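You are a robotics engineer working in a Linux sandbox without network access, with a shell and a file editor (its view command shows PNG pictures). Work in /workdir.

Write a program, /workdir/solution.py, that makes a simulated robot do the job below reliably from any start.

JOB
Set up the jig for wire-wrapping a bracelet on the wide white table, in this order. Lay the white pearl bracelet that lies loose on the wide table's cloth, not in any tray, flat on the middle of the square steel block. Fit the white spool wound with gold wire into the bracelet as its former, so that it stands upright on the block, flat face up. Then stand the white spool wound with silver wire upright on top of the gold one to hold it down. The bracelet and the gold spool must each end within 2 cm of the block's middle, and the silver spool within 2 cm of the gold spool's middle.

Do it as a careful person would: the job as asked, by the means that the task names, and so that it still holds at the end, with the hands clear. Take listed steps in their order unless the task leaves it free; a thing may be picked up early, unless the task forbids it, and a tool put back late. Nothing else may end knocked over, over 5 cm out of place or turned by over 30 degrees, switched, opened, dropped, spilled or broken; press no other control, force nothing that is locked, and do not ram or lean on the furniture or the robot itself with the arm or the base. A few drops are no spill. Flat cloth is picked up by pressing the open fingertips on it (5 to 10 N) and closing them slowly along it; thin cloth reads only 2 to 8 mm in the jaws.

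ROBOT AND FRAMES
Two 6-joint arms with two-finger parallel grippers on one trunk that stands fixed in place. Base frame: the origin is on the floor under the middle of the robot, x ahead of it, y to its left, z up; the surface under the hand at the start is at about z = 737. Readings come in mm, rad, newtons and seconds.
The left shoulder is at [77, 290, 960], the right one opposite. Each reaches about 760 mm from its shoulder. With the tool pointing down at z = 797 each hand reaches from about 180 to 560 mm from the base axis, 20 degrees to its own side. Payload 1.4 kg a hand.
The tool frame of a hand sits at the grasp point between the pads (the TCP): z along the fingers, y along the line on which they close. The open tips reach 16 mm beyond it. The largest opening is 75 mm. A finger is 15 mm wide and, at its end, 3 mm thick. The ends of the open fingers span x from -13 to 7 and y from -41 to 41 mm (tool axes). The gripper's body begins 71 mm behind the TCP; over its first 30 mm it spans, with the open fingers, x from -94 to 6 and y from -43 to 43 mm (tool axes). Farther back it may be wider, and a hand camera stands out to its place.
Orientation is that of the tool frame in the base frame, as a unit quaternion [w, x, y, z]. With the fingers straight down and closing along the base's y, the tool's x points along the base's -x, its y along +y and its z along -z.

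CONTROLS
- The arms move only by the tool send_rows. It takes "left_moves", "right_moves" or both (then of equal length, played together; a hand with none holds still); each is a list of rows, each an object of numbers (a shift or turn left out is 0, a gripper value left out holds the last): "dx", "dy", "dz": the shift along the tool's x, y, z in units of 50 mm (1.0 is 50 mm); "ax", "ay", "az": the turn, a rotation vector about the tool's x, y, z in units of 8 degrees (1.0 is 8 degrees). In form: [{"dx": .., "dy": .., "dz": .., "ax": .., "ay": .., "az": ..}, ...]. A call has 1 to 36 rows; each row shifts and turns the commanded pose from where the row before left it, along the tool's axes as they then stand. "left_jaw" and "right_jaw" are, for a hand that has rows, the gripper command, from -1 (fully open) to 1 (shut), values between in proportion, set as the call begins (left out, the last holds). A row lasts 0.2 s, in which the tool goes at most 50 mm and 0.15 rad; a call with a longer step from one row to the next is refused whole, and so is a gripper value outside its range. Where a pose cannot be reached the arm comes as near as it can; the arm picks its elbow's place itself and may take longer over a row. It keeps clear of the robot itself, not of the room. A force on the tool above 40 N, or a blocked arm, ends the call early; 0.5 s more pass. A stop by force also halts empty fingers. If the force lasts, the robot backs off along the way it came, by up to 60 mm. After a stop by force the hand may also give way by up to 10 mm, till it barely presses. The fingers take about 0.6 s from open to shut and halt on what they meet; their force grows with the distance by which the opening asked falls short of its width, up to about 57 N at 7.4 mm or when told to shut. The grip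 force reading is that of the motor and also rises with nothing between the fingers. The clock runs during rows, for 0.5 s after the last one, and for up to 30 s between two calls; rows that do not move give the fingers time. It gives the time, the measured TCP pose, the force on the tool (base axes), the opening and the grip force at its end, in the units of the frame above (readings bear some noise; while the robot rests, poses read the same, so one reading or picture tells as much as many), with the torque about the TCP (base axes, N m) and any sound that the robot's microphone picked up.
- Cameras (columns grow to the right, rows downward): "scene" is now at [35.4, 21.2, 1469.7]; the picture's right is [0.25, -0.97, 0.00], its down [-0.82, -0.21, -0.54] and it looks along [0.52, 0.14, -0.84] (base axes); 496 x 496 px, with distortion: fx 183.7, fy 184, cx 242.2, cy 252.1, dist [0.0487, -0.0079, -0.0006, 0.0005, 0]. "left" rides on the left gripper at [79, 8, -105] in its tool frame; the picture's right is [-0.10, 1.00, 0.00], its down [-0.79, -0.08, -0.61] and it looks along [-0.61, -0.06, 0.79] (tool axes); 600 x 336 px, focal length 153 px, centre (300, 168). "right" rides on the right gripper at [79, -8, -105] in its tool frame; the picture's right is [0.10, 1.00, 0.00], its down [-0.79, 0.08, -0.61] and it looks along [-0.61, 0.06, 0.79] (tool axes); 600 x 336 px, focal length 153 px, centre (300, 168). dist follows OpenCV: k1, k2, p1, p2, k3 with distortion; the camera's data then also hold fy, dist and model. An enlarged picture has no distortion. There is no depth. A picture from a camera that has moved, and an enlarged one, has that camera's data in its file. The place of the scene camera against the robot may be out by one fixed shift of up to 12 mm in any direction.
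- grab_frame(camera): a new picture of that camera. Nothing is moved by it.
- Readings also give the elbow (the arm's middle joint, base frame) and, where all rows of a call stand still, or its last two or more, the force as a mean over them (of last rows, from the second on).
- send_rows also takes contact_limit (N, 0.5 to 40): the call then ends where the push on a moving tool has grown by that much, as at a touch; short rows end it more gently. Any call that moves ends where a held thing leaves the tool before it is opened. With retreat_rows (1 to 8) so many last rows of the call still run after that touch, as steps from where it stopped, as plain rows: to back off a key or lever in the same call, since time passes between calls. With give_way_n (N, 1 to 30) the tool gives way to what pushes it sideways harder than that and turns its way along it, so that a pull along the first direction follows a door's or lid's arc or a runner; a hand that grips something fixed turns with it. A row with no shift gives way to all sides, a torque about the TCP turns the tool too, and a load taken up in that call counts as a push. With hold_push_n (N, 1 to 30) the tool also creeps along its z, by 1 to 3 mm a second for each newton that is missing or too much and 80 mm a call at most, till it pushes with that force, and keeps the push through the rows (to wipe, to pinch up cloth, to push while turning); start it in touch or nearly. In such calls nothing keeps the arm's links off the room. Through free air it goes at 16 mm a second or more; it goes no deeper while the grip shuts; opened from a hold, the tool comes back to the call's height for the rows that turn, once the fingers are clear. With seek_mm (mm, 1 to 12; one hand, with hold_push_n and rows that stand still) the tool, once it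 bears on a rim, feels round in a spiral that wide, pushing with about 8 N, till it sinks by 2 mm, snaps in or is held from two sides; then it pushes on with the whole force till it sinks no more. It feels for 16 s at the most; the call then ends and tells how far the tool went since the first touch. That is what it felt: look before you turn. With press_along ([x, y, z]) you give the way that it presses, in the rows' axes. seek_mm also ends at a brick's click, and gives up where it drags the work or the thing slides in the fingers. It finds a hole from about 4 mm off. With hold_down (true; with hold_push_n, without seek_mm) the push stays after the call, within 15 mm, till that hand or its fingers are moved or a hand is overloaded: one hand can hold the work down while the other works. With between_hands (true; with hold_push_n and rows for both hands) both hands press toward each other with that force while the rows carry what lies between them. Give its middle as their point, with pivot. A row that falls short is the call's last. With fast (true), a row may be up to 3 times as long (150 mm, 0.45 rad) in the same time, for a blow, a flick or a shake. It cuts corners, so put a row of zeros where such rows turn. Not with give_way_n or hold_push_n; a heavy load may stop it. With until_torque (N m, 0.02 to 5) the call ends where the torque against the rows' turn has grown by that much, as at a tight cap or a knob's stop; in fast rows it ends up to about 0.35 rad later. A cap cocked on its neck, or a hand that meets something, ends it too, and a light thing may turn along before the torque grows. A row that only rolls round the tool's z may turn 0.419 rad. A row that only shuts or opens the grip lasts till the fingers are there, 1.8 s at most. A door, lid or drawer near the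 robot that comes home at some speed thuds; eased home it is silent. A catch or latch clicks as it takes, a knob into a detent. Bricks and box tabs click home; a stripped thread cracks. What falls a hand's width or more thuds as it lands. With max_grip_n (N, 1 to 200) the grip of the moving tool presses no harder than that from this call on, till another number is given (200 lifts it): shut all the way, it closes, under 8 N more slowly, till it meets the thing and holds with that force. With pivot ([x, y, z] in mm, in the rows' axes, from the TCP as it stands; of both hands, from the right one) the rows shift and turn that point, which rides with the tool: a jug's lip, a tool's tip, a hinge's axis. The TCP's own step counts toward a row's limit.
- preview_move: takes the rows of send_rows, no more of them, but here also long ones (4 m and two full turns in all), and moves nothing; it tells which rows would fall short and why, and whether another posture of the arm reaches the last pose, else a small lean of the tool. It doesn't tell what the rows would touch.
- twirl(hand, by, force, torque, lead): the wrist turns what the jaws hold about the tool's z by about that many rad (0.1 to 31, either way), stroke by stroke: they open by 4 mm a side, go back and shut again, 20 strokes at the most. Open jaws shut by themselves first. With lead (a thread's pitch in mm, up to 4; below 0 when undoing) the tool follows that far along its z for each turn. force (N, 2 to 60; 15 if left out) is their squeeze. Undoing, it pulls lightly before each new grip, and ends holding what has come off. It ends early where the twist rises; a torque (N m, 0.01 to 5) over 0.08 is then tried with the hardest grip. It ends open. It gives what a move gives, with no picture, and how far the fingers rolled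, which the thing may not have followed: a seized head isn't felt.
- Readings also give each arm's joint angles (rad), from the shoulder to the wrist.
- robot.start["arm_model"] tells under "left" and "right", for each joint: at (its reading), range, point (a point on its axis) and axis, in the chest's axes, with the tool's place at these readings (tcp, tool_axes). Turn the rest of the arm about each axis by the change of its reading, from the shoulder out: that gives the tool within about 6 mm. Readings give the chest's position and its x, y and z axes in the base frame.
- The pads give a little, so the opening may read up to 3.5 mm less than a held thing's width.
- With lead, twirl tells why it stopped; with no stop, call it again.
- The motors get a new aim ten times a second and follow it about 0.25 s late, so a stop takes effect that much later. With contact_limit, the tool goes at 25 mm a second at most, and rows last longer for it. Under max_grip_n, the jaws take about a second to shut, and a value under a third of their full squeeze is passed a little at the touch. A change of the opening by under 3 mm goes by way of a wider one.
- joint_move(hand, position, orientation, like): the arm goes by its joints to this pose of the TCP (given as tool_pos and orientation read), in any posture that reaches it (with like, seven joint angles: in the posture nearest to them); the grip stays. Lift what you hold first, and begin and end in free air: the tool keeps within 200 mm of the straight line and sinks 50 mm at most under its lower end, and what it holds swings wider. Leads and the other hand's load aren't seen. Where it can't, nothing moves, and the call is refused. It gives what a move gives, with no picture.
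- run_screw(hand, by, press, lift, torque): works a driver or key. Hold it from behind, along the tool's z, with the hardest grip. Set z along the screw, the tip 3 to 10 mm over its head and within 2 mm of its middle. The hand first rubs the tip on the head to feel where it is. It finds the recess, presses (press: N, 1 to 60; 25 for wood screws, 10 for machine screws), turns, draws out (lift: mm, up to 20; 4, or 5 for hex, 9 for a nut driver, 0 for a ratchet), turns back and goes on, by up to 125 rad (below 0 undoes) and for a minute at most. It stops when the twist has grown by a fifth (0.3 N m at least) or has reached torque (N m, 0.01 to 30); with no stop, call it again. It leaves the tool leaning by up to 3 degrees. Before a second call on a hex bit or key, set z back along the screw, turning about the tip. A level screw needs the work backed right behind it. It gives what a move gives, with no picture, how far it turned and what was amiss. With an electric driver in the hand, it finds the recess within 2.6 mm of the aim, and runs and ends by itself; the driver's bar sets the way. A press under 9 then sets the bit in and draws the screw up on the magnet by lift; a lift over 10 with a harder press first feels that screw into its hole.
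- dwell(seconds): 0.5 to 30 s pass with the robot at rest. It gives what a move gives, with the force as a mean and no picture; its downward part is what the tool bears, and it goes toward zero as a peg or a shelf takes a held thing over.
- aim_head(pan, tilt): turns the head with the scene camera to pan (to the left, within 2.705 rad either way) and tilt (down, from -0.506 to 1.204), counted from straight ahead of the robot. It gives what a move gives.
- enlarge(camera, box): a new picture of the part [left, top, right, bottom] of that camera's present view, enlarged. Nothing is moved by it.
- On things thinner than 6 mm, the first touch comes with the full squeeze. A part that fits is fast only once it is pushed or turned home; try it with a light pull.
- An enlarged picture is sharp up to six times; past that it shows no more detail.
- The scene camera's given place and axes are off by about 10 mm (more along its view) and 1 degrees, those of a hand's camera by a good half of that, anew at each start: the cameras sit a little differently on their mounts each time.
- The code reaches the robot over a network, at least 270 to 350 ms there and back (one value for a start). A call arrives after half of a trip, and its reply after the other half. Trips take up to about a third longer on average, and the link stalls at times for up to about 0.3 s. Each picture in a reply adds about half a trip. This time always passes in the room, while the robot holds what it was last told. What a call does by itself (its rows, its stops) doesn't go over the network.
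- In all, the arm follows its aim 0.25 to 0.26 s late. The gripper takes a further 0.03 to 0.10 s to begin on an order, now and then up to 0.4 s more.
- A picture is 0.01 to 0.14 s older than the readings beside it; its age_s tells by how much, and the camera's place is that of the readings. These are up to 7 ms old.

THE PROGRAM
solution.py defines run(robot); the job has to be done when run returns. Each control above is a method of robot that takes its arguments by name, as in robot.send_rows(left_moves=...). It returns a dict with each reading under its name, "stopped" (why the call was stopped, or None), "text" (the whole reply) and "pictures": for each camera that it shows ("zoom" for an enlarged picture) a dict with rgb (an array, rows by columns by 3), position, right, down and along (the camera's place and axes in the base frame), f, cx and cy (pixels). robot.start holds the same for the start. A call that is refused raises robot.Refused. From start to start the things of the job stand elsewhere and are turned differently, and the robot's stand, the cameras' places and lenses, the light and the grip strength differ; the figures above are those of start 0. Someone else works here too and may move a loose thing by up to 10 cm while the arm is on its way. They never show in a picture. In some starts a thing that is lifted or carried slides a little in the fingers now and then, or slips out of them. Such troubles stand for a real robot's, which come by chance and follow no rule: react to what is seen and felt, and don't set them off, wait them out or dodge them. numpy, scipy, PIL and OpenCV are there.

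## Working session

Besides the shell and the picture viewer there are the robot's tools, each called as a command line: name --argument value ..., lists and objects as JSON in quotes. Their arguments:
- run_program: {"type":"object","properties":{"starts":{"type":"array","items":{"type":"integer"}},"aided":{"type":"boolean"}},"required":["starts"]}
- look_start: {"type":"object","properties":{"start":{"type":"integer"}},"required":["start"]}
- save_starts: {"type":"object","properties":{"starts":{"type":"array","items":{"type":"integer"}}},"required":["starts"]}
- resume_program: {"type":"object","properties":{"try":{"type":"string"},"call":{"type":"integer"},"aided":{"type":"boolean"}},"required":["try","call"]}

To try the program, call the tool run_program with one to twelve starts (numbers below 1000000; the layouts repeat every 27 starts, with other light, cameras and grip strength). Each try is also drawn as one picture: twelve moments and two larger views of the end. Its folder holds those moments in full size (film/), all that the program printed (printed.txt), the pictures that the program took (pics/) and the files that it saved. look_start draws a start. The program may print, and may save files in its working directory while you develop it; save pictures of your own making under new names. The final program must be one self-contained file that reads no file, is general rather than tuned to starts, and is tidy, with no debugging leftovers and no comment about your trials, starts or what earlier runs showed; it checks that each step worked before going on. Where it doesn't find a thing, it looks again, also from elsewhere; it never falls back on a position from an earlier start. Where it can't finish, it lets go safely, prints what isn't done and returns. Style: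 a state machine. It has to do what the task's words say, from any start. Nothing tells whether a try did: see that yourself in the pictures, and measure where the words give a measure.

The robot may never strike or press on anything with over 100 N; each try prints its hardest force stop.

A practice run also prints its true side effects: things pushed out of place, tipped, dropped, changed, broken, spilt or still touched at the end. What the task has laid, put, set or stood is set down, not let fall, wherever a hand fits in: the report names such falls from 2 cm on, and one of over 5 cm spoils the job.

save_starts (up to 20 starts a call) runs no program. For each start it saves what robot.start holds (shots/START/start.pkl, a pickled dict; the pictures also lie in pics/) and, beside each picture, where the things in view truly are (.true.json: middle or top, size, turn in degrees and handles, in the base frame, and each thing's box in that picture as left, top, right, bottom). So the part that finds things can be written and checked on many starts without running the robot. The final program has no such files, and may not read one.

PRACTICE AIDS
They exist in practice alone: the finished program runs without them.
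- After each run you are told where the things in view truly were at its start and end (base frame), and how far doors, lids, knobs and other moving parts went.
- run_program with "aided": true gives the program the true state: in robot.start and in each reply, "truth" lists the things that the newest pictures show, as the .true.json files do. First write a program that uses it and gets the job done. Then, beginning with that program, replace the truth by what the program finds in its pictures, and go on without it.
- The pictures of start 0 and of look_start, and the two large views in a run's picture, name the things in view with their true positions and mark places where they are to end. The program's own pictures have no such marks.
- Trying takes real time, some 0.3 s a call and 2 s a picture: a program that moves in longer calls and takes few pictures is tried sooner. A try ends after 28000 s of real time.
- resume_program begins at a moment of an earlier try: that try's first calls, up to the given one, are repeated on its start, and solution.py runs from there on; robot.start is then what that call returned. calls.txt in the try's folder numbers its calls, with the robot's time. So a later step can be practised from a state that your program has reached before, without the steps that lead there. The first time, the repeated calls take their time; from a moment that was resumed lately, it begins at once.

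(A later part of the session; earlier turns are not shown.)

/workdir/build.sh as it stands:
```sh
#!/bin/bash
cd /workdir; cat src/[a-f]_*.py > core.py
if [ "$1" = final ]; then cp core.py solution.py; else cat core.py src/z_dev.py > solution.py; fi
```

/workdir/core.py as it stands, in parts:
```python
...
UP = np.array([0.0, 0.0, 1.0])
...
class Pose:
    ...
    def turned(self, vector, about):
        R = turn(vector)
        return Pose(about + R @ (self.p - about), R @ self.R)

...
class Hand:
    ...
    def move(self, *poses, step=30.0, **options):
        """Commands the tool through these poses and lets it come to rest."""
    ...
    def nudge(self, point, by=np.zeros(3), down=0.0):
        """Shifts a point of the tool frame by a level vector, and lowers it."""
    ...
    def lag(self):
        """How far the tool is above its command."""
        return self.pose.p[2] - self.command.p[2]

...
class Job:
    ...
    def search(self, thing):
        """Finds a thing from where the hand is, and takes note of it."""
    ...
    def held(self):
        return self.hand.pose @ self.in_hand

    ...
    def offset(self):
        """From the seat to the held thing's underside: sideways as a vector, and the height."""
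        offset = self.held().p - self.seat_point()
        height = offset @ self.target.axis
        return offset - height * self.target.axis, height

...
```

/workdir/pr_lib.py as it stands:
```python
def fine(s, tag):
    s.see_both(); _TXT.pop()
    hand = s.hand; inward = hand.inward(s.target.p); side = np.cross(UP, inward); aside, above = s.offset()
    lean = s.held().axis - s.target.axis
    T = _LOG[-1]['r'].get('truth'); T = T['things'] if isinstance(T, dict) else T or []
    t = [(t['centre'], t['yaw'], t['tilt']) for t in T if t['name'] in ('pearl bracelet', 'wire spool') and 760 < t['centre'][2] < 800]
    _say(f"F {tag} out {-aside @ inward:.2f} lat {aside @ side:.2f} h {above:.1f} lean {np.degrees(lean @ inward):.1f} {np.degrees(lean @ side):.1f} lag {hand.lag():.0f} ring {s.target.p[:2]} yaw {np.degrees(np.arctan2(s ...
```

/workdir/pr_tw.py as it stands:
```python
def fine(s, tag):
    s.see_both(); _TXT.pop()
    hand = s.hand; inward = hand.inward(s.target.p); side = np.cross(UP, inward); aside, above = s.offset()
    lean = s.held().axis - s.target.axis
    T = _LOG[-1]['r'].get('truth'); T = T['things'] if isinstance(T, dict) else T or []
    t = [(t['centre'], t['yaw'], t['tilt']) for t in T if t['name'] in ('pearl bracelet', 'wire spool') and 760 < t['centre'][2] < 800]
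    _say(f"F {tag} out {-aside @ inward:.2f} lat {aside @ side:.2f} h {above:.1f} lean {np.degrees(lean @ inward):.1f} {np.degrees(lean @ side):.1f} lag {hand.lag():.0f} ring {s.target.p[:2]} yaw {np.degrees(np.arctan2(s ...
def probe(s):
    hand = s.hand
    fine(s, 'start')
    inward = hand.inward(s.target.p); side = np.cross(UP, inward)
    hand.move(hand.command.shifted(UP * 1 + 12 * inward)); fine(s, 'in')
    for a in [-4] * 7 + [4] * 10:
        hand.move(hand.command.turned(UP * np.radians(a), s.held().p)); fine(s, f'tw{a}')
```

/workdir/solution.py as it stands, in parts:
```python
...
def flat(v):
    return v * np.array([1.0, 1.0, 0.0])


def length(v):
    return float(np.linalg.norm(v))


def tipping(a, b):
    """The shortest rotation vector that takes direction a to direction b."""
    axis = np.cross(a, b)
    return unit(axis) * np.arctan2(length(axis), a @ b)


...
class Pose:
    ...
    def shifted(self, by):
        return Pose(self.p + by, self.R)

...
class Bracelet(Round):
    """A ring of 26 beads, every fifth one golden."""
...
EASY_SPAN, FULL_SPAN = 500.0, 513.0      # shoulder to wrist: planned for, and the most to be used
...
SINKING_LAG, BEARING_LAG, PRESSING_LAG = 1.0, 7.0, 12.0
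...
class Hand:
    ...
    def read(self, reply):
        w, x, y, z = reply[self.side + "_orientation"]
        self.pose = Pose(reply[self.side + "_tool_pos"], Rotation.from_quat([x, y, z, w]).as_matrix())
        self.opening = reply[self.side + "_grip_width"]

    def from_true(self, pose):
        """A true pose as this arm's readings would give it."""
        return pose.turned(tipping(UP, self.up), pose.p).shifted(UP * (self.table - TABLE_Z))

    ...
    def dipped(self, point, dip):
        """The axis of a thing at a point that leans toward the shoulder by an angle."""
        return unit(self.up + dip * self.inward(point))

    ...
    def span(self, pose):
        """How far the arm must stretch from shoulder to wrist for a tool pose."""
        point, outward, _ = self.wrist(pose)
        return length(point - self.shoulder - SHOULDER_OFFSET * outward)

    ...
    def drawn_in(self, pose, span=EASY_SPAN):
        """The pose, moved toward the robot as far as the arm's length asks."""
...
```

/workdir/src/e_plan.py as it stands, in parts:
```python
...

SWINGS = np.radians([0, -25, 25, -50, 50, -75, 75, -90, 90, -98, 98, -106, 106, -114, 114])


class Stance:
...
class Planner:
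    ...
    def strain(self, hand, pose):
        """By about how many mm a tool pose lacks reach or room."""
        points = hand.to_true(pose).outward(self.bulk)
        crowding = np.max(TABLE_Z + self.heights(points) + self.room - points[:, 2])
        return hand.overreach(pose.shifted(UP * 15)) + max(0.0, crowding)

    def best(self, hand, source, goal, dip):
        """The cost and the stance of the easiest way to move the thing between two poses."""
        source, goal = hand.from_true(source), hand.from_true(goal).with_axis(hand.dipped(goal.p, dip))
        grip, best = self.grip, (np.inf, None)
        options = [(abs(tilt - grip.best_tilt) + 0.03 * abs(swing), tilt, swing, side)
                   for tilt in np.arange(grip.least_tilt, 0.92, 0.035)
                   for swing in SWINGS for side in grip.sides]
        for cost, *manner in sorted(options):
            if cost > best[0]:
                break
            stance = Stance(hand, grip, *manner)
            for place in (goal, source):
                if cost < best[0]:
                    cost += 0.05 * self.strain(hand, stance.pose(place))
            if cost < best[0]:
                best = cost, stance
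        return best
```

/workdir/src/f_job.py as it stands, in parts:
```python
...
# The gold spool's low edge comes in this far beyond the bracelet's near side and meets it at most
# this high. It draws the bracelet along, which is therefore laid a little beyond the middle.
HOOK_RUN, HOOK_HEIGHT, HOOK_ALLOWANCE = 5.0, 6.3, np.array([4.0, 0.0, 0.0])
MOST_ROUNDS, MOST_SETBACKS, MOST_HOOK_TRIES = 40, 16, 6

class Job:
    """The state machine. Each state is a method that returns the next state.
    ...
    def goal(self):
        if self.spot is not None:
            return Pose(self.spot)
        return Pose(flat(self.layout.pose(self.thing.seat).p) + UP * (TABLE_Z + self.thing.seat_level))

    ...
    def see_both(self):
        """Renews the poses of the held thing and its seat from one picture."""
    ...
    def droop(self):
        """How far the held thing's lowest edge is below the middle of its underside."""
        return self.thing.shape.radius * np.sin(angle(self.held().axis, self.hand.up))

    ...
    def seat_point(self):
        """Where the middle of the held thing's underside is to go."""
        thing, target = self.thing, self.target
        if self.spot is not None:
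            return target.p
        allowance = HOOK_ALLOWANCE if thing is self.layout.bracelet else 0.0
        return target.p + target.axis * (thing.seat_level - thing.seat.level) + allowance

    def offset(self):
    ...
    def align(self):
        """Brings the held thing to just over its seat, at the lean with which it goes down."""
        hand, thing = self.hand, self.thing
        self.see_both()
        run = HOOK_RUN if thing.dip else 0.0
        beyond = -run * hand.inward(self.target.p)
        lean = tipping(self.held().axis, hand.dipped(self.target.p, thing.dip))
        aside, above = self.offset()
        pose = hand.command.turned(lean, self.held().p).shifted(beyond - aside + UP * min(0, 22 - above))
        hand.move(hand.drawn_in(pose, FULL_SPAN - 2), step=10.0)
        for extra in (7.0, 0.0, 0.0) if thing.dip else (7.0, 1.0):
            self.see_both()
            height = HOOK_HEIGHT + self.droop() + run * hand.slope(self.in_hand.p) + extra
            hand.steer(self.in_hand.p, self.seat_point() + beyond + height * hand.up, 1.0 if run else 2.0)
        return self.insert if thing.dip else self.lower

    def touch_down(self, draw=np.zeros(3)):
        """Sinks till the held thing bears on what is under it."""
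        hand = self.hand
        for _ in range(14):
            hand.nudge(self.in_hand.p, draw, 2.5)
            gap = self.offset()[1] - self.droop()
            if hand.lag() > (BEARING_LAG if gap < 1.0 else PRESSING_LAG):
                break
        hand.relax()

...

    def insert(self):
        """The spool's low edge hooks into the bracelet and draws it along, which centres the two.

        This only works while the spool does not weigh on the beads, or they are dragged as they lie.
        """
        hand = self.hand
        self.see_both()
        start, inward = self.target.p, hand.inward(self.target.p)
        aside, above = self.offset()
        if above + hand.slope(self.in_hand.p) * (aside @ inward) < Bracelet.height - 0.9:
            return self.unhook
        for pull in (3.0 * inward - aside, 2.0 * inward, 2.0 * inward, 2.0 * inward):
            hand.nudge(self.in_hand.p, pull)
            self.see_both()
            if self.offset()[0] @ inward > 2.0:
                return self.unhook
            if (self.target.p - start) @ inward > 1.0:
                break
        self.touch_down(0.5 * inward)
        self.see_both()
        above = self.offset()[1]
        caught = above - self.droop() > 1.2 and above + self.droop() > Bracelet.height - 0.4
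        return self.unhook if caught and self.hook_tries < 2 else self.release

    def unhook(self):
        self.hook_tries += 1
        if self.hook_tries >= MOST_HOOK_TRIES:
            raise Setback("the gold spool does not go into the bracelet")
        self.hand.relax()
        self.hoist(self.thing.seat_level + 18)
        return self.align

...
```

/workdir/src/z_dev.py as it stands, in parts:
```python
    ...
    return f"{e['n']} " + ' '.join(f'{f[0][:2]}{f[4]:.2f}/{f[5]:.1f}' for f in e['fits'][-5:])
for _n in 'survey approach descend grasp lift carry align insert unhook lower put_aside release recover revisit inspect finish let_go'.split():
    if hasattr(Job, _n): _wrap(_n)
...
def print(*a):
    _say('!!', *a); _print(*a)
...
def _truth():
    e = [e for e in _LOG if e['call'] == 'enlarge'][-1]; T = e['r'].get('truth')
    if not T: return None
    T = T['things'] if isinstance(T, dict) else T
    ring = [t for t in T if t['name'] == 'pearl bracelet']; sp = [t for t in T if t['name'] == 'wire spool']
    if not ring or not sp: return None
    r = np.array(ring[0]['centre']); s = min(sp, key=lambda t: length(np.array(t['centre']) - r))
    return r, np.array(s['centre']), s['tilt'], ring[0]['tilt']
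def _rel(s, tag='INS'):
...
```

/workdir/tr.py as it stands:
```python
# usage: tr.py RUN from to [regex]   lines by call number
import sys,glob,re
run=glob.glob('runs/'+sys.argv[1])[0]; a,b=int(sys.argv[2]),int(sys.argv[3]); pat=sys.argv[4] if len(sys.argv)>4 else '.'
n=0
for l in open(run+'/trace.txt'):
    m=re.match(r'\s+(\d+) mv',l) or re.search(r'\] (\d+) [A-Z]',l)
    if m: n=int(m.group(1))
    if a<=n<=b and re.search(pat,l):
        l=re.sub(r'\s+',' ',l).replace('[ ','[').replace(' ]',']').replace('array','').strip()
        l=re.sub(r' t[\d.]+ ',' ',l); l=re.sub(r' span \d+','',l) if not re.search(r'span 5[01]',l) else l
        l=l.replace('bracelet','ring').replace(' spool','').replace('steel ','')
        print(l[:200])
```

View /workdir/v/m.png

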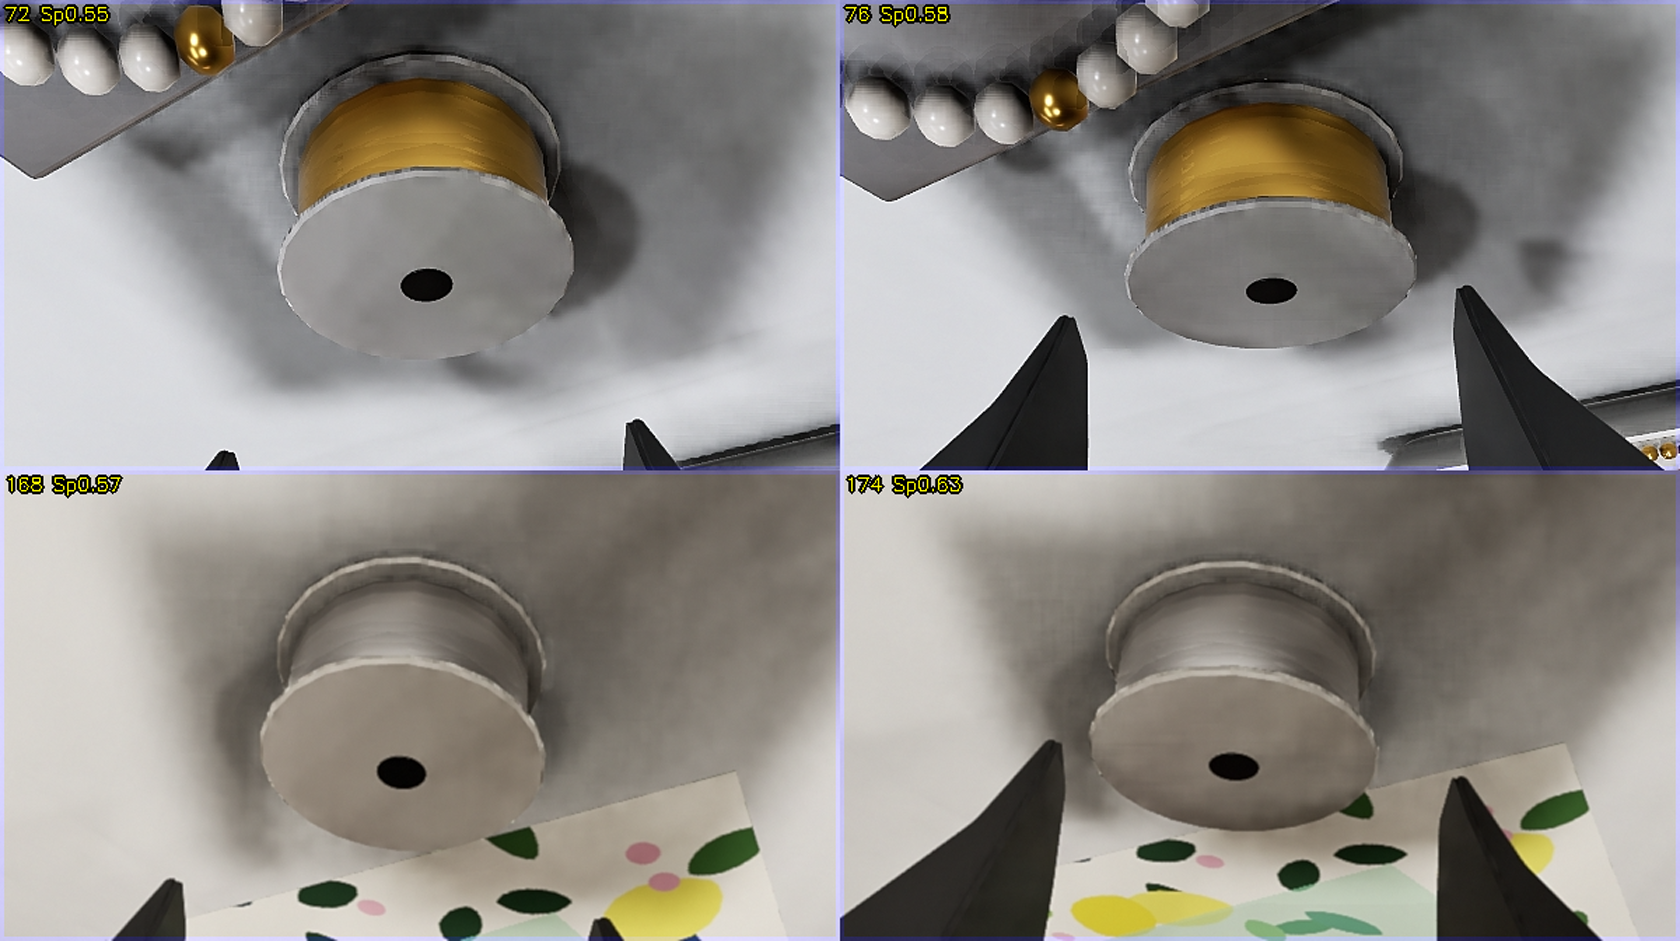

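```bash
cd /workdir; cat pr_lib.py > pr_tw.py; cat >> pr_tw.py <<'E'
def probe(s):
    hand = s.hand
    fine(s, 'start')
    inward = hand.inward(s.target.p); side = np.cross(UP, inward)
    hand.nudge(s.in_hand.p, 1.0 * inward, 3.0); fine(s, 'down')
    for a in [-4] * 5 + [4] * 10:
        hand.move(hand.command.turned(s.held().axis * np.radians(a), s.held().p)); fine(s, f'tw{a}')
        if hand.lag() < 4: hand.nudge(s.in_hand.p, 0.5 * inward, 2.0); fine(s, 'down')
        if s.offset()[1] < 3: break
E
python3 res.py pr_tw.py '015_start5:112,147,176'; cat > F.sh <<'E'
d=$(ls -d runs/$1* | tail -1); grep -E '^F|resumed.*left|!!|REL' $d/trace.txt | sed 's/\.0,/,/g;s/\.0\]/]/g;s/  */ /g' | cut -c1-150
E
chmod +x F.sh
```

```text
[155.3, 207.4, 242.3]
```

resume_program --try "015_start5" --call 112 --aided true

```text
start 5: the program ran to its end; ended at 173 s after 17 calls; force stops 0; side effects: wire spool is still touched; picture: runs/020_start5/film.png
truly, at the start (base frame, mm): pearl bracelet middle [391.0, 2.0, 749.0], turned 66.0 degrees; steel bench block middle [525.0, 60.0, 755.0], turned -4.0 degrees; wire spool middle [623.0, 51.0, 758.0], turned 77.0 degrees; wire spool middle [406.0, 133.0, 758.0], turned 91.0 degrees; resin bottle cap middle [507.0, -585.0, 806.0], turned -17.0 degrees; silicone mat middle [500.0, -310.0, 746.0], turned -1.0 degrees; gingham napkin middle [500.0, -310.0, 745.0], its own corners [[374.0, -457.0, 745.0], [619.0, -463.0, 745.0], [626.0, -163.0, 745.0], [381.0, -157.0, 745.0]], 100% lying open; small resin bottle middle [507.0, -585.0, 770.0], turned -17.0 degrees; necklace cord middle [461.0, -656.0, 746.0]; ultraviolet torch middle [564.0, -637.0, 790.0], turned 48.0 degrees; silicone mat middle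 [510.0, 411.0, 746.0], turned 7.0 degrees; lemon napkin middle [510.0, 411.0, 745.0], its own corners [[384.0, 264.0, 745.0], [629.0, 258.0, 745.0], [636.0, 558.0, 745.0], [391.0, 564.0, 745.0]], 100% lying open
truly, at the end (base frame, mm): pearl bracelet middle [528.0, 60.0, 769.0], turned 70.0 degrees; steel bench block middle [525.0, 60.0, 755.0], turned -3.0 degrees; wire spool middle [527.0, 60.0, 781.0], turned 55.0 degrees; wire spool middle [406.0, 133.0, 758.0], turned 91.0 degrees; stirring stick middle [697.0, 213.0, 746.0], turned 25.0 degrees; stirring stick middle [712.0, 220.0, 746.0], turned 25.0 degrees; silicone mat middle [500.0, -310.0, 746.0], turned -1.0 degrees; gingham napkin middle [500.0, -310.0, 745.0], its own corners [[374.0, -457.0, 745.0], [619.0, -463.0, 745.0], [626.0, -163.0, 745.0], [381.0, -157.0, 745.0]], 100% lying open; resin bottle cap middle [507.0, -585.0, 806.0], turned -17.0 degrees; bangle middle [861.0, 51.0, 762.0], turned 37.0 degrees; bangle middle [861.0, 51.0, 754.0], turned 56.0 degrees; small resin bottle middle [507.0, -585.0, 770.0], turned -17.0 degrees; silicone mat middle [510.0, 411.0, 746.0], turned 7.0 degrees; lemon napkin middle [510.0, 411.0, 745.0], its own corners [[384.0, 264.0, 745.0], [629.0, 258.0, 745.0], [636.0, 558.0, 745.0], [391.0, 564.0, 745.0]], 100% lying open; necklace cord middle [461.0, -656.0, 746.0]; ribbed vase middle [889.0, 189.0, 807.0], turned 0.0 degrees
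```

```bash
cd /workdir; ./F.sh 020
```

```text
resumed 155.3 155.3 left [0. 0. 0.]
F start out 1.39 lat 0.02 h 7.1 lean 5.8 0.2 lag 1 ring [531. 52.1] yaw 68.0 [([530, 58, 769], 73, 0), ([529, 59, 785], 74, 6)]
F down out 1.33 lat 0.12 h 7.0 lean 5.7 0.1 lag 4 ring [530.5 51.8] yaw 67.9 [([529, 58, 769], 73, 0), ([529, 59, 785], 74, 6)]
F tw-4 out 0.96 lat -0.06 h 7.0 lean 5.7 0.3 lag 4 ring [530.5 52.3] yaw 67.1 [([529, 58, 769], 72, 0), ([528, 58, 785], 70, 6)]
F down out 0.87 lat 0.08 h 7.0 lean 5.6 0.1 lag 6 ring [529.8 51.3] yaw 66.9 [([529, 58, 769], 72, 0), ([528, 58, 785], 70, 6)]
F tw-4 out 0.49 lat -0.13 h 6.7 lean 5.6 0.4 lag 5 ring [530.7 52.9] yaw 66.5 [([529, 58, 769], 72, 0), ([529, 59, 785], 66, 6)]
F tw-4 out 1.21 lat 0.45 h 6.4 lean 5.9 0.5 lag 5 ring [531. 53.1] yaw 66.3 [([529, 58, 769], 72, 0), ([529, 58, 784], 63, 7)]
F tw-4 out 3.01 lat 0.66 h 6.2 lean 6.1 0.3 lag 6 ring [531.3 53.1] yaw 65.9 [([530, 59, 769], 71, 0), ([530, 59, 785], 59, 6)]
F tw-4 out 1.08 lat 0.39 h 2.4 lean 5.2 0.3 lag 1 ring [529.7 54.4] yaw 65.1 [([528, 59, 769], 70, 0), ([527, 60, 781], 55, 6)]
F down out -0.35 lat -0.60 h 2.8 lean 4.7 0.2 lag 4 ring [529.1 53.3] yaw 64.9 [([528, 60, 769], 70, 0), ([527, 60, 781], 55, 6)]
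```

```bash
cd /workdir; python3 - <<'E'
s=open('src/f_job.py').read()
old=s[s.index("    def insert(self):"):s.index("    def unhook(self):")]
new='''    def hook(self):
        """The spool's low edge catches inside the bracelet and draws it along, which centres the two."""
        hand = self.hand
        self.see_both()
        start, inward = self.target.p, hand.inward(self.target.p)
        for pull in (3.0 * inward - self.offset()[0], 2.0 * inward, 2.0 * inward, 2.0 * inward):
            hand.nudge(self.in_hand.p, pull)
            self.see_both()
            if self.offset()[0] @ inward > 2.0:
                return self.unhook
            if (self.target.p - start) @ inward > 1.0:
                break
        return self.ease_in

    def ease_in(self):
        """The fit is snug: the spool bears lightly and is turned to and fro till it slips in."""
        hand = self.hand
        inward, draw = hand.inward(self.target.p), 0.0
        for twist in TWISTS:
            held, before = self.held(), self.target.p
            righting = tipping(held.axis, hand.dipped(held.p, EASING_DIP))
            pose = hand.command.turned(twist * held.axis + 0.3 * righting, held.p)
            if twist and hand.span(pose) < FULL_SPAN - 1:
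                hand.move(pose)
            for _ in range(6):
                down = 2.0 if hand.lag() < BEARING_LAG - 1 else 0.0
                if down or draw:
                    hand.nudge(self.in_hand.p, (draw + 0.2 * down) * inward, down)
                draw = 0.0
            self.see_both()
            aside, above = self.offset()
            if above + self.droop() < Bracelet.height - 1.8:
                return self.centre
            if aside @ inward > 2.5:
                break
            draw = 0.8 if (self.target.p - before) @ inward < 0.5 else 0.0
        return self.unhook

    def centre(self):
        """Slides the spool, with the bracelet round it, to the middle of the block."""
        hand = self.hand
        for _ in range(4):
            self.touch_down()
            self.see_both()
            wanted = flat(hand.from_true(self.layout.pose(self.layout.block)).p - self.target.p)
            if length(wanted) < 4.0:
                break
            held = self.held()
            pose = hand.command.turned(tipping(held.axis, hand.up), held.p)
            pose = pose.shifted(wanted - UP * (self.offset()[1] + 4.0))
            hand.move(hand.drawn_in(pose, FULL_SPAN - 2), step=3.0)
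        return self.release if self.offset()[1] + self.droop() < Bracelet.height - 1.0 else self.unhook

'''
s=s.replace(old,new)
s=s.replace("return self.insert if thing.dip else self.lower","return self.hook if thing.dip else self.lower")
s=s.replace('''# this high. It draws the bracelet along, which is therefore laid a little beyond the middle.
HOOK_RUN, HOOK_HEIGHT, HOOK_ALLOWANCE = 5.0, 6.3, np.array([4.0, 0.0, 0.0])
''','''# this high. It is then turned by these steps, while its lean is eased to this.
HOOK_RUN, HOOK_HEIGHT, EASING_DIP = 5.0, 6.3, 0.08
TWISTS = TWIST_RANGE / 5 * np.array([0] + [-1] * 5 + [1] * 10)
''')
s=s.replace('''        allowance = HOOK_ALLOWANCE if thing is self.layout.bracelet else 0.0
        return target.p + target.axis * (thing.seat_level - thing.seat.level) + allowance
''','''        return target.p + target.axis * (thing.seat_level - thing.seat.level)
''')
s=s.replace('''    def touch_down(self, draw=np.zeros(3)):''','''    def touch_down(self):''').replace("hand.nudge(self.in_hand.p, draw, 2.5)","hand.nudge(self.in_hand.p, down=2.5)")
open('src/f_job.py','w').write(s)
s=open('src/e_plan.py').read()
s=s.replace('''-114, 114])
''','''-114, 114])
TWIST_RANGE = 0.33   # a thing that is put down leaning is also turned by up to this, either way
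''')
s=s.replace('''            for place in (goal, source):
                if cost < best[0]:
                    cost += 0.05 * self.strain(hand, stance.pose(place))
''','''            for place in (goal, source):
                if cost < best[0]:
                    cost += 0.05 * self.strain(hand, stance.pose(place))
            if dip and cost < best[0]:
                twisted = [stance.pose(goal).turned(way * TWIST_RANGE * goal.axis, goal.p) for way in (-1, 1)]
                cost += 0.05 * max(map(hand.overreach, twisted))
''')
open('src/e_plan.py','w').write(s)
s=open('src/z_dev.py').read()
s=s.replace("align insert unhook","align hook ease_in centre unhook")
s=s.replace("""r {t[0][0]:.0f},{t[0][1]:.0f}\"""","""rel {t[4]:.0f} ry {t[5]:.0f}\"""").replace("s['tilt'], ring[0]['tilt']","s['tilt'], ring[0]['tilt'], (s['yaw'] - ring[0]['yaw']) % 30, ring[0]['yaw']")
open('src/z_dev.py','w').write(s)
E
cat > probe2.py <<'E'
_rng = np.random.default_rng(1)
_N = [0]
_insp, _lift, _desc = Job.inspect, Job.lift, Job.descend
def inspect(s):
    r = _insp(s)
    if s.layout.gold.placed:
        _N[0] += 1
        if _N[0] > 5: return s.finish
        s.layout.gold.placed = False; s.layout.gold.disturbed = True
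        s.setbacks = 0; s.rounds = 0
        return s.choose
    return r
def descend(s):
    if _N[0]: s.stance.swing = _rng.uniform(-0.26, 0.26)
    return _desc(s)
def lift(s):
    r = _lift(s)
    if _N[0]: s.stance.swing = 0.0
    return r
Job.inspect, Job.descend, Job.lift = inspect, descend, lift
E
./build.sh; cat probe2.py >> solution.py
```

```text
(no output)
```

run_program --starts '[5,3]' --aided true

```text
start 5: the program ran to its end; ended at 1141 s after 813 calls; force stops 0; side effects: none; picture: runs/021_start5/film.png
truly, at the start (base frame, mm): pearl bracelet middle [391.0, 2.0, 749.0], turned 66.0 degrees; steel bench block middle [525.0, 60.0, 755.0], turned -4.0 degrees; wire spool middle [623.0, 51.0, 758.0], turned 77.0 degrees; wire spool middle [406.0, 133.0, 758.0], turned 91.0 degrees; resin bottle cap middle [507.0, -585.0, 806.0], turned -17.0 degrees; silicone mat middle [500.0, -310.0, 746.0], turned -1.0 degrees; gingham napkin middle [500.0, -310.0, 745.0], its own corners [[374.0, -457.0, 745.0], [619.0, -463.0, 745.0], [626.0, -163.0, 745.0], [381.0, -157.0, 745.0]], 100% lying open; small resin bottle middle [507.0, -585.0, 770.0], turned -17.0 degrees; necklace cord middle [461.0, -656.0, 746.0]; ultraviolet torch middle [564.0, -637.0, 790.0], turned 48.0 degrees; silicone mat middle [510.0, 411.0, 746.0], turned 7.0 degrees; lemon napkin middle [510.0, 411.0, 745.0], its own corners [[384.0, 264.0, 745.0], [629.0, 258.0, 745.0], [636.0, 558.0, 745.0], [391.0, 564.0, 745.0]], 100% lying open
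truly, at the end (base frame, mm): pearl bracelet middle [524.0, 61.0, 769.0], turned 88.0 degrees; steel bench block middle [525.0, 60.0, 755.0], turned -4.0 degrees; wire spool middle [525.0, 61.0, 778.0], turned 73.0 degrees; wire spool middle [406.0, 133.0, 758.0], turned 91.0 degrees; silicone mat middle [510.0, 411.0, 746.0], turned 7.0 degrees; lemon napkin middle [510.0, 411.0, 745.0], its own corners [[384.0, 264.0, 745.0], [629.0, 258.0, 745.0], [636.0, 558.0, 745.0], [391.0, 564.0, 745.0]], 100% lying open; silicone mat middle [500.0, -310.0, 746.0], turned -1.0 degrees; gingham napkin middle [500.0, -310.0, 745.0], its own corners [[374.0, -457.0, 745.0], [619.0, -463.0, 745.0], [626.0, -163.0, 745.0], [381.0, -157.0, 745.0]], 100% lying open; resin bottle cap middle [507.0, -585.0, 806.0], turned -17.0 degrees; small resin bottle middle [507.0, -585.0, 770.0], turned -17.0 degrees; necklace cord middle [461.0, -656.0, 746.0]; ultraviolet torch middle [564.0, -637.0, 790.0], turned 48.0 degrees; stirring stick middle [681.0, -401.0, 746.0], turned 13.0 degrees; ultraviolet torch button middle [563.0, 742.0, 838.0], slid to -0.0 (shut 0.0, open 2.0); stirring stick middle [697.0, -398.0, 746.0], turned 13.0 degrees
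truly, parts that move: ultraviolet torch button slides from 0 (shut) to 2 (open) mm: -0 at the start, -0 to -0 on the way, -0 at the end; jet lighter trigger slides from 0 (shut) to 2 (open) mm: -0 at the start, -0 to -0 on the way, -0 at the end
centre: the bracelet is no longer where it was seen
inspect: the bracelet is not as it should be
survey: the bracelet is not to be found
survey: the bracelet is not to be found
survey: the bracelet is not to be found
survey: the bracelet is not to be found
Not done: placing the silver spool.

start 3: the program ran to its end; ended at 787 s after 609 calls; force stops 0; side effects: none; picture: runs/021_start3/film.png
truly, at the start (base frame, mm): pearl bracelet middle [452.0, -118.0, 749.0], turned -126.0 degrees; steel bench block middle [586.0, 6.0, 755.0], turned 176.0 degrees; wire spool middle [461.0, 125.0, 758.0], turned 70.0 degrees; wire spool middle [411.0, 6.0, 758.0], turned -142.0 degrees; silicone mat middle [450.0, -360.0, 746.0], turned -1.0 degrees; gingham napkin middle [450.0, -360.0, 745.0], its own corners [[324.0, -507.0, 745.0], [569.0, -513.0, 745.0], [576.0, -213.0, 745.0], [331.0, -207.0, 745.0]], 100% lying open; silicone mat middle [460.0, 361.0, 746.0], turned 7.0 degrees; lemon napkin middle [460.0, 361.0, 745.0], its own corners [[334.0, 214.0, 745.0], [579.0, 208.0, 745.0], [586.0, 508.0, 745.0], [341.0, 514.0, 745.0]], 100% lying open; stirring stick middle [647.0, 163.0, 746.0], turned 25.0 degrees; stirring stick middle [662.0, 170.0, 746.0], turned 25.0 degrees
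truly, at the end (base frame, mm): pearl bracelet middle [579.0, 0.0, 769.0], turned -143.0 degrees; steel bench block middle [586.0, 6.0, 755.0], turned 176.0 degrees; wire spool middle [578.0, 0.0, 778.0], turned -8.0 degrees; wire spool middle [411.0, 6.0, 758.0], turned -142.0 degrees; silicone mat middle [450.0, -360.0, 746.0], turned -1.0 degrees; gingham napkin middle [450.0, -360.0, 745.0], its own corners [[324.0, -507.0, 745.0], [569.0, -513.0, 745.0], [576.0, -213.0, 745.0], [331.0, -207.0, 745.0]], 100% lying open; silicone mat middle [460.0, 361.0, 746.0], turned 7.0 degrees; lemon napkin middle [460.0, 361.0, 745.0], its own corners [[334.0, 214.0, 745.0], [579.0, 208.0, 745.0], [586.0, 508.0, 745.0], [341.0, 514.0, 745.0]], 100% lying open; resin bottle cap middle [457.0, -635.0, 806.0], turned -17.0 degrees; small resin bottle middle [457.0, -635.0, 770.0], turned -17.0 degrees; ultraviolet torch button middle [514.0, -687.0, 838.0], slid to -0.0 (shut 0.0, open 2.0); ultraviolet torch button middle [513.0, 692.0, 838.0], slid to -0.0 (shut 0.0, open 2.0); stirring stick middle [631.0, -451.0, 746.0], turned 13.0 degrees; ultraviolet torch middle [514.0, -687.0, 790.0], turned 48.0 degrees; resin bottle cap middle [572.0, 653.0, 806.0], turned 39.0 degrees; necklace cord middle [411.0, -706.0, 746.0]
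truly, parts that move: ultraviolet torch button slides from 0 (shut) to 2 (open) mm: -0 at the start, -0 to -0 on the way, -0 at the end
descend: the gold spool is no longer where it was seen
carry: the left arm stopped: stopped in row 1 (left hand): the held thing left the tool; the commanded pose is now the measured one
Not done: placing the silver spool.
```

```bash
cd /workdir; cat > ins.py <<'E'
# compact insertion traces
import sys,glob,re
for run in sorted(glob.glob('runs/'+sys.argv[1]),key=lambda r:int(r.split('start')[-1])):
    print('##',run[5:]); out=''; st=''; n=0
    for l in open(run+'/trace.txt'):
        m=re.match(r'\s+(\d+) mv',l)
        if m: n=int(m.group(1))
        if l.startswith('=='):
            st=l.split()[1]
            if st in('hook','ease_in','centre','unhook'): out+=f' {st.upper()}'+(f'@{n}' if st=='hook' else '')
            if st in('release','unhook','recover') and out: print(out); out=''
        elif ' G out' in l and st in('hook','ease_in','centre'):
            v=l.split(); g=lambda k,i=1:v[v.index(k)+i]
            out+=f" ({g('out')} {g('h')} {float(g('lean')):.0f} z{g('lag',3)}"+(f" r{g('rel')}" if 'rel' in v else '')+')'
        elif re.search('!!|REL gold',l): print('   ',re.sub(r'\s+',' ',l).replace('[ ','[')[:130])
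E
python3 ins.py '021*'
```

```text
## 021_start3
    !! descend: the gold spool is no longer where it was seen 
    !! carry: the left arm stopped: stopped in row 1 (left hand): the held thing left the tool; the commanded pose is now the measured
 HOOK@147 (5.3 10.0 8 z1 r6) (1.2 6.7 9 z1 r7) EASE_IN (1.4 6.7 9 z6 r8) (2.0 4.6 10 z7 r10) (1.8 4.4 10 z7 r11) (1.7 4.2 9 z7 r11) (1.1 3.7 7 z6 r12) (1.0 3.9 6 z6 r11) (0.2 1.6 2 z5 r13) CENTRE (-0.3 0.0 -1 z1 r14) (-0.6 0.1 -1 z1 r15) (-0.8 0.2 -1 z1 r15)
     REL gold [-0.8 1.6 -2. ] 0.7 brace [4.5 -3.6 -2.1] 2.9 steel ok 183 Sp0.53 Br0.51 Bl0.58 
 HOOK@231 (5.1 7.4 9 z3 r14) (0.8 4.1 7 z4 r15) EASE_IN (1.9 2.7 6 z7 r15) CENTRE (0.3 2.7 6 z0 r15) (6.3 8.4 1 z1 r15) (10.6 9.2 0 z2 r15) UNHOOK
 HOOK@271 (6.7 13.8 9 z5 r15) (-0.7 8.3 7 z5 r15) EASE_IN (0.2 7.3 7 z8 r15) (-0.2 6.5 6 z6 r12) (-0.2 5.8 5 z8 r10) (0.1 5.4 5 z8 r9) (0.0 5.2 5 z8 r11) (-0.1 2.8 4 z6 r11) CENTRE (-0.0 2.1 3 z1 r11) (9.1 -4.0 -0 z0 r15) (9.8 -5.0 -0 z1 r15)
     REL gold [0. 2.6 -2.1] 0.2 brace [6.2 -3.1 2.1] 1.3 steel ok 307 Sp0.45 Br0.47 Bl0.55 
 HOOK@342 (4.6 12.8 9 z6 r1) (-0.1 9.5 7 z7 r0) EASE_IN (-0.1 9.5 7 z7 r0) (0.7 8.8 6 z8 r28) (0.5 8.4 6 z7 r24) (0.8 8.3 5 z8 r20) (0.1 4.3 4 z6 r19) (0.6 2.6 4 z9 r15) CENTRE (0.4 1.9 3 z1 r15) (-0.8 0.3 -1 z1 r15)
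     REL gold [-0.8 1.7 -1.6] 0.3 brace [8.9 10. 2. ] 1.4 steel ok 372 Sp0.51 Br0.52 Bl0.56 
 HOOK@410 (6.0 12.9 9 z6 r26) (0.2 8.8 8 z6 r26) EASE_IN (0.3 8.5 8 z8 r26) (1.2 8.2 6 z8 r22) (-0.2 8.3 6 z8 r19) (-0.2 6.6 5 z8 r15) (0.2 3.6 4 z7 r12) CENTRE (0.0 2.6 4 z1 r12) (-0.2 1.6 -0 z2 r15)
     REL gold [-0.1 1.4 -2.1] 0.6 brace [3. 1.7 1.9] 1.4 steel ok 436 Sp0.52 Br0.47 Bl0.60 
 HOOK@476 (7.9 10.1 9 z5 r1) (5.8 7.2 8 z7 r1) EASE_IN (6.2 7.2 9 z7 r1) (0.3 7.9 5 z7 r28) (1.1 8.0 5 z8 r25) (0.0 5.1 4 z7 r20) (-0.0 3.0 4 z7 r17) CENTRE (0.2 2.4 4 z1 r16) (11.8 8.2 1 z1 r16) (22.3 8.1 -0 z2 r17) (30.9 9.2 -2 z3 r18) UNHOOK
 HOOK@515 (5.0 11.5 9 z-9 r18) (-0.6 9.2 8 z-6 r18) (-0.9 9.0 7 z-4 r18) EASE_IN (-1.7 6.2 6 z8 r16) (2.8 2.5 5 z9 r15) CENTRE (2.7 2.6 6 z1 r16) (9.6 -3.2 2 z1 r15) (10.5 -2.7 1 z1 r16)
     REL gold [-0.8 2.4 -1.6] 0.6 brace [2.7 -3.5 1.7] 1.0 steel ok 549 Sp0.54 Br0.45 Bl0.56 
 HOOK@590 (4.4 13.1 9 z2 r19) (-0.0 9.3 7 z2 r19) EASE_IN (1.7 3.3 7 z7 r17) (0.9 3.1 6 z6 r15) CENTRE (1.2 3.0 6 z0 r15)
     REL gold [-1.8 0. -2. ] 0.4 brace [-8.1 9.3 2.3] 0.8 steel ok 607 Sp0.57 Br0.58 Bl0.59 
    !! Not done: placing the silver spool. 
## 021_start5
 HOOK@112 (6.7 10.2 10 z1 r1) (0.4 6.8 8 z2 r1) EASE_IN (0.6 6.7 8 z6 r2) (0.3 6.8 7 z7 r0) (0.4 6.7 6 z6 r28) (0.5 7.0 5 z7 r27) (0.8 6.6 5 z7 r24) (2.1 6.3 6 z7 r20) (0.9 6.2 5 z7 r22) (0.0 6.2 4 z7 r21) (1.1 5.7 5 z7 r22) (-0.0 6.0 4 z8 r22) (1.1 5.6 5 z8 r22) (0.3 5.8 4 z8 r22) (0.4 5.6 5 z9 r22) (0.4 5.6 5 z9 r21) (-0.2 6.0 4 z8 r22) (0.2 6.0 4 z9 r22) UNHOOK
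 HOOK@178 (4.6 10.4 6 z2 r21) (-0.3 6.7 4 z2 r20) EASE_IN (0.2 3.5 4 z6 r19) CENTRE (-0.4 3.7 4 z1 r19) (1.6 2.3 1 z1 r16)
     REL gold [0. -0.8 -1.1] 0.9 brace [3.7 1.4 -0.8] 1.5 steel ok 198 Sp0.62 Br0.63 Bl0.64 
 HOOK@238 (4.4 9.7 8 z-0 r14) (0.3 8.9 7 z-0 r14) EASE_IN (1.2 1.4 5 z5 r15) CENTRE (0.4 0.8 2 z0 r16) (1.3 -0.6 -0 z0 r15) (1.6 -0.7 0 z0 r16)
     REL gold [-0.8 -1.4 -1.5] 0.1 brace [-5.4 3.3 -1.1] 1.2 steel ok 265 Sp0.58 Br0.56 Bl0.72 
    !! centre: the bracelet is no longer where it was seen 
 HOOK@293 (4.4 9.5 8 z-11 r27) (1.3 8.5 7 z-11 r27) EASE_IN (1.4 6.4 6 z6 r27) (2.9 6.3 6 z6 r24) (2.7 5.9 6 z8 r21) (2.3 5.6 5 z7 r19) (1.7 5.4 4 z7 r18) (0.5 1.2 4 z7 r15) CENTRE (0.6 0.8 3 z0 r15) (35.3 2.1 1 z0 r15)
    !! inspect: the bracelet is not as it should be 
    !! survey: the bracelet is not to be found 
    !! survey: the bracelet is not to be found 
    !! survey: the bracelet is not to be found 
    !! survey: the bracelet is not to be found 
 HOOK@586 (5.4 8.6 8 z1 r24) (1.1 7.5 6 z0 r22) EASE_IN (2.3 4.7 6 z8 r21) (2.0 4.7 6 z8 r19) (1.9 4.8 6 z8 r17) (0.3 1.2 3 z7 r13) CENTRE (0.8 0.7 2 z0 r13) (2.4 2.9 1 z1 r15)
     REL gold [-0.9 -1.1 -1.2] 0.3 brace [-3.2 -0.1 -2. ] 2.4 steel ok 616 Sp0.57 Br0.54 Bl0.65 
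 HOOK@651 (4.7 8.8 8 z-1 r18) (0.4 6.6 7 z-2 r16) EASE_IN (0.5 2.4 5 z7 r15) CENTRE (1.3 1.8 6 z1 r15) (2.7 2.6 -1 z0 r15)
     REL gold [-0.4 -1.2 -2.1] 0.5 brace [-1.5 5.3 -0.3] 1.3 steel ok 672 Sp0.55 Br0.53 Bl0.76 
 HOOK@702 (5.1 9.2 9 z-11 r4) (1.1 8.9 7 z-10 r6) EASE_IN (1.5 6.5 7 z7 r6) (1.6 6.6 6 z7 r6) (1.6 6.7 6 z7 r6) (1.5 6.8 5 z7 r6) (1.4 6.9 5 z8 r6) (0.9 8.0 5 z8 r6) (1.0 7.9 4 z8 r6) (1.0 7.7 4 z7 r7) (1.0 7.4 4 z7 r7) (1.1 7.0 4 z7 r8) (1.0 6.1 4 z6 r9) (0.9 0.8 4 z7 r14) CENTRE (0.9 0.8 3 z1 r14) (1.8 -0.9 0 z1 r15)
     REL gold [-0.3 -1.7 -1.5] 0.8 brace [-8. 1. 1.4] 0.9 steel ok 751 Sp0.59 Br0.57 Bl0.65 
 HOOK@789 (4.9 8.5 9 z-1 r18) (0.9 7.4 7 z-0 r17) EASE_IN (0.6 0.2 1 z4 r17) CENTRE (0.4 0.2 1 z1 r17) (1.6 -0.7 -0 z1 r15)
     REL gold [-0.6 -1.9 -1.7] 0.2 brace [-0.6 -0.4 -0.6] 1.2 steel ok 811 Sp0.58 Br0.57 Bl0.77 
    !! Not done: placing the silver spool. 
```

```bash
cd /workdir; python3 tr.py '021_start5' 312 560 '==|!!|REL|search|scene|choose|track|G out' | cut -c1-175 | head -70
```

```text
track ring [513.1 68.6 766.] lean [-2. -1.7] 314 Sp0.64/0.9 Br0.67/0.6
G out 1.7 lat -0.2 h 5.4 lean 4.4 0.6 lag 4 -2 7 ring 508.9 | T 0.5 -1.0 6 tilt 5 0 rel 18 ry 103
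track ring [509.5 70.4 765.9] lean [-1.8 -1.8] 319 Sp0.63/0.6 Br0.72/0.5
G out 0.5 lat 0.3 h 1.2 lean 3.6 0.3 lag 3 -1 7 ring 504.9 | T -0.5 -0.5 2 tilt 4 0 rel 15 ry 102
== centre gold
track ring [510.3 71.3 766.] lean [-1.7 -1.9] 322 Sp0.64/0.7 Br0.69/0.5
G out 0.6 lat 0.4 h 0.8 lean 3.2 0.2 lag 1 -1 0 ring 505.2 | T -0.2 0.4 2 tilt 4 0 rel 15 ry 102
track ring [502.6 93.6 761.6] lean [-1.2 -1.6] 327 Br0.13/0.6 Br0.18/0.4 Br0.20/0.4 Br0.16/0.4 Br0.18/0.4
G out 35.3 lat 21.6 h 2.1 lean 0.6 -0.3 lag 0 -2 0 ring 488.5 | T 0.6 1.0 0 tilt 0 0 rel 15 ry 102
!! centre: the ring is no longer where it was seen
== recover gold
== put_aside gold
== release gold
== revisit gold
== inspect gold
REL brace NONE NONE 352 Br0.12 Bl0.31
REL brace NONE ok 354 Br0.12 Bl0.49
!! inspect: the ring is not as it should be
== survey gold
scene block [501.8 55.6] q 0.57 other 0.23
!! survey: the ring is not to be found
== recover gold
== revisit gold
== survey gold
scene block [501.8 55.6] q 0.57 other 0.23
!! survey: the ring is not to be found
== recover gold
== revisit gold
== survey gold
scene block [501.8 55.6] q 0.58 other 0.22
!! survey: the ring is not to be found
== recover gold
== revisit gold
== survey gold
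scene block [501.8 55.6] q 0.57 other 0.22
!! survey: the ring is not to be found
== recover gold
== revisit gold
== survey gold
scene block [501.8 55.6] q 0.57 other 0.23
scene ring [500.8 42.2] q 0.20 other 0.20
scene silver [386.9 129.2] q 0.33 other 0.49
choose gold left tilt 12 swing 0 0.0 spot [410.6 -45. 745.] [([525.5, 50.3]), ([524.5, 36.9]), ([522.6, 61.]), ([410.6, 123.8])] [23.7 -5.3 0.]
== approach gold
search gold [523.2 57.9 773.4] lean [-1.6 -1.7] 444 Sp0.65/1.0 Sp0.29/1.0 Sp0.65/1.0 Sp0.65/1.0 Sp0.65/1.0 mount [-0.2 1.4 1.1]
== descend gold
track gold [521.8 57.5 773.2] lean [-1.7 -1.6] 446 Sp0.63/1.0
track gold [520.8 58.4 772.6] lean [-1.3 -1.6] 450 Sp0.60/1.0
track gold [521.4 60.5 772.6] lean [-1.2 -1.6] 455 Sp0.62/1.0
== grasp gold
== lift gold
== put_aside gold
== release gold
== revisit gold
== survey gold
scene block [501.8 55.6] q 0.58 other 0.23
scene gold [390. -36.] q 0.25 other 0.18
scene silver [386.9 129.2] q 0.33 other 0.31
choose ring left tilt 32 swing 0 -33.0 spot None [([525.5, 50.3]), ([524.5, 36.9]), ([413.7, -41.4]), ([410.6, 123.8])] [23.7 -5.3 0.]
== approach ring
search ring [523.9 37.5 768.2] lean [-1.9 -0.7] 486 Br0.11/1.0 Br0.15/1.0 Br0.12/1.0 Br0.08/1.0 Br0.09/1.0 mount [-0.2 1.4 1.1]
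== descend ring
track ring [522. 41.4 766.1] lean [-1.2 -1.4] 488 Br0.66/0.5
track ring [522.8 39.5 767.] lean [-1.6 -1.5] 499 Br0.69/0.9
track ring [522.4 38.8 766.9] lean [-1.6 -1.6] 503 Br0.68/0.9
track ring [521.8 38.6 765.8] lean [-1.6 -1.5] 509 Br0.68/0.9
== grasp ring
== lift ring
== carry ring
search block [525.9 54.2 746.7] lean [-2.2 -1.7] 518 Bl0.84/0.7 Bl0.53/0.7 Bl0.61/0.7 Bl0.63/0.6 mount [-0.2 1.4 1.1]
```

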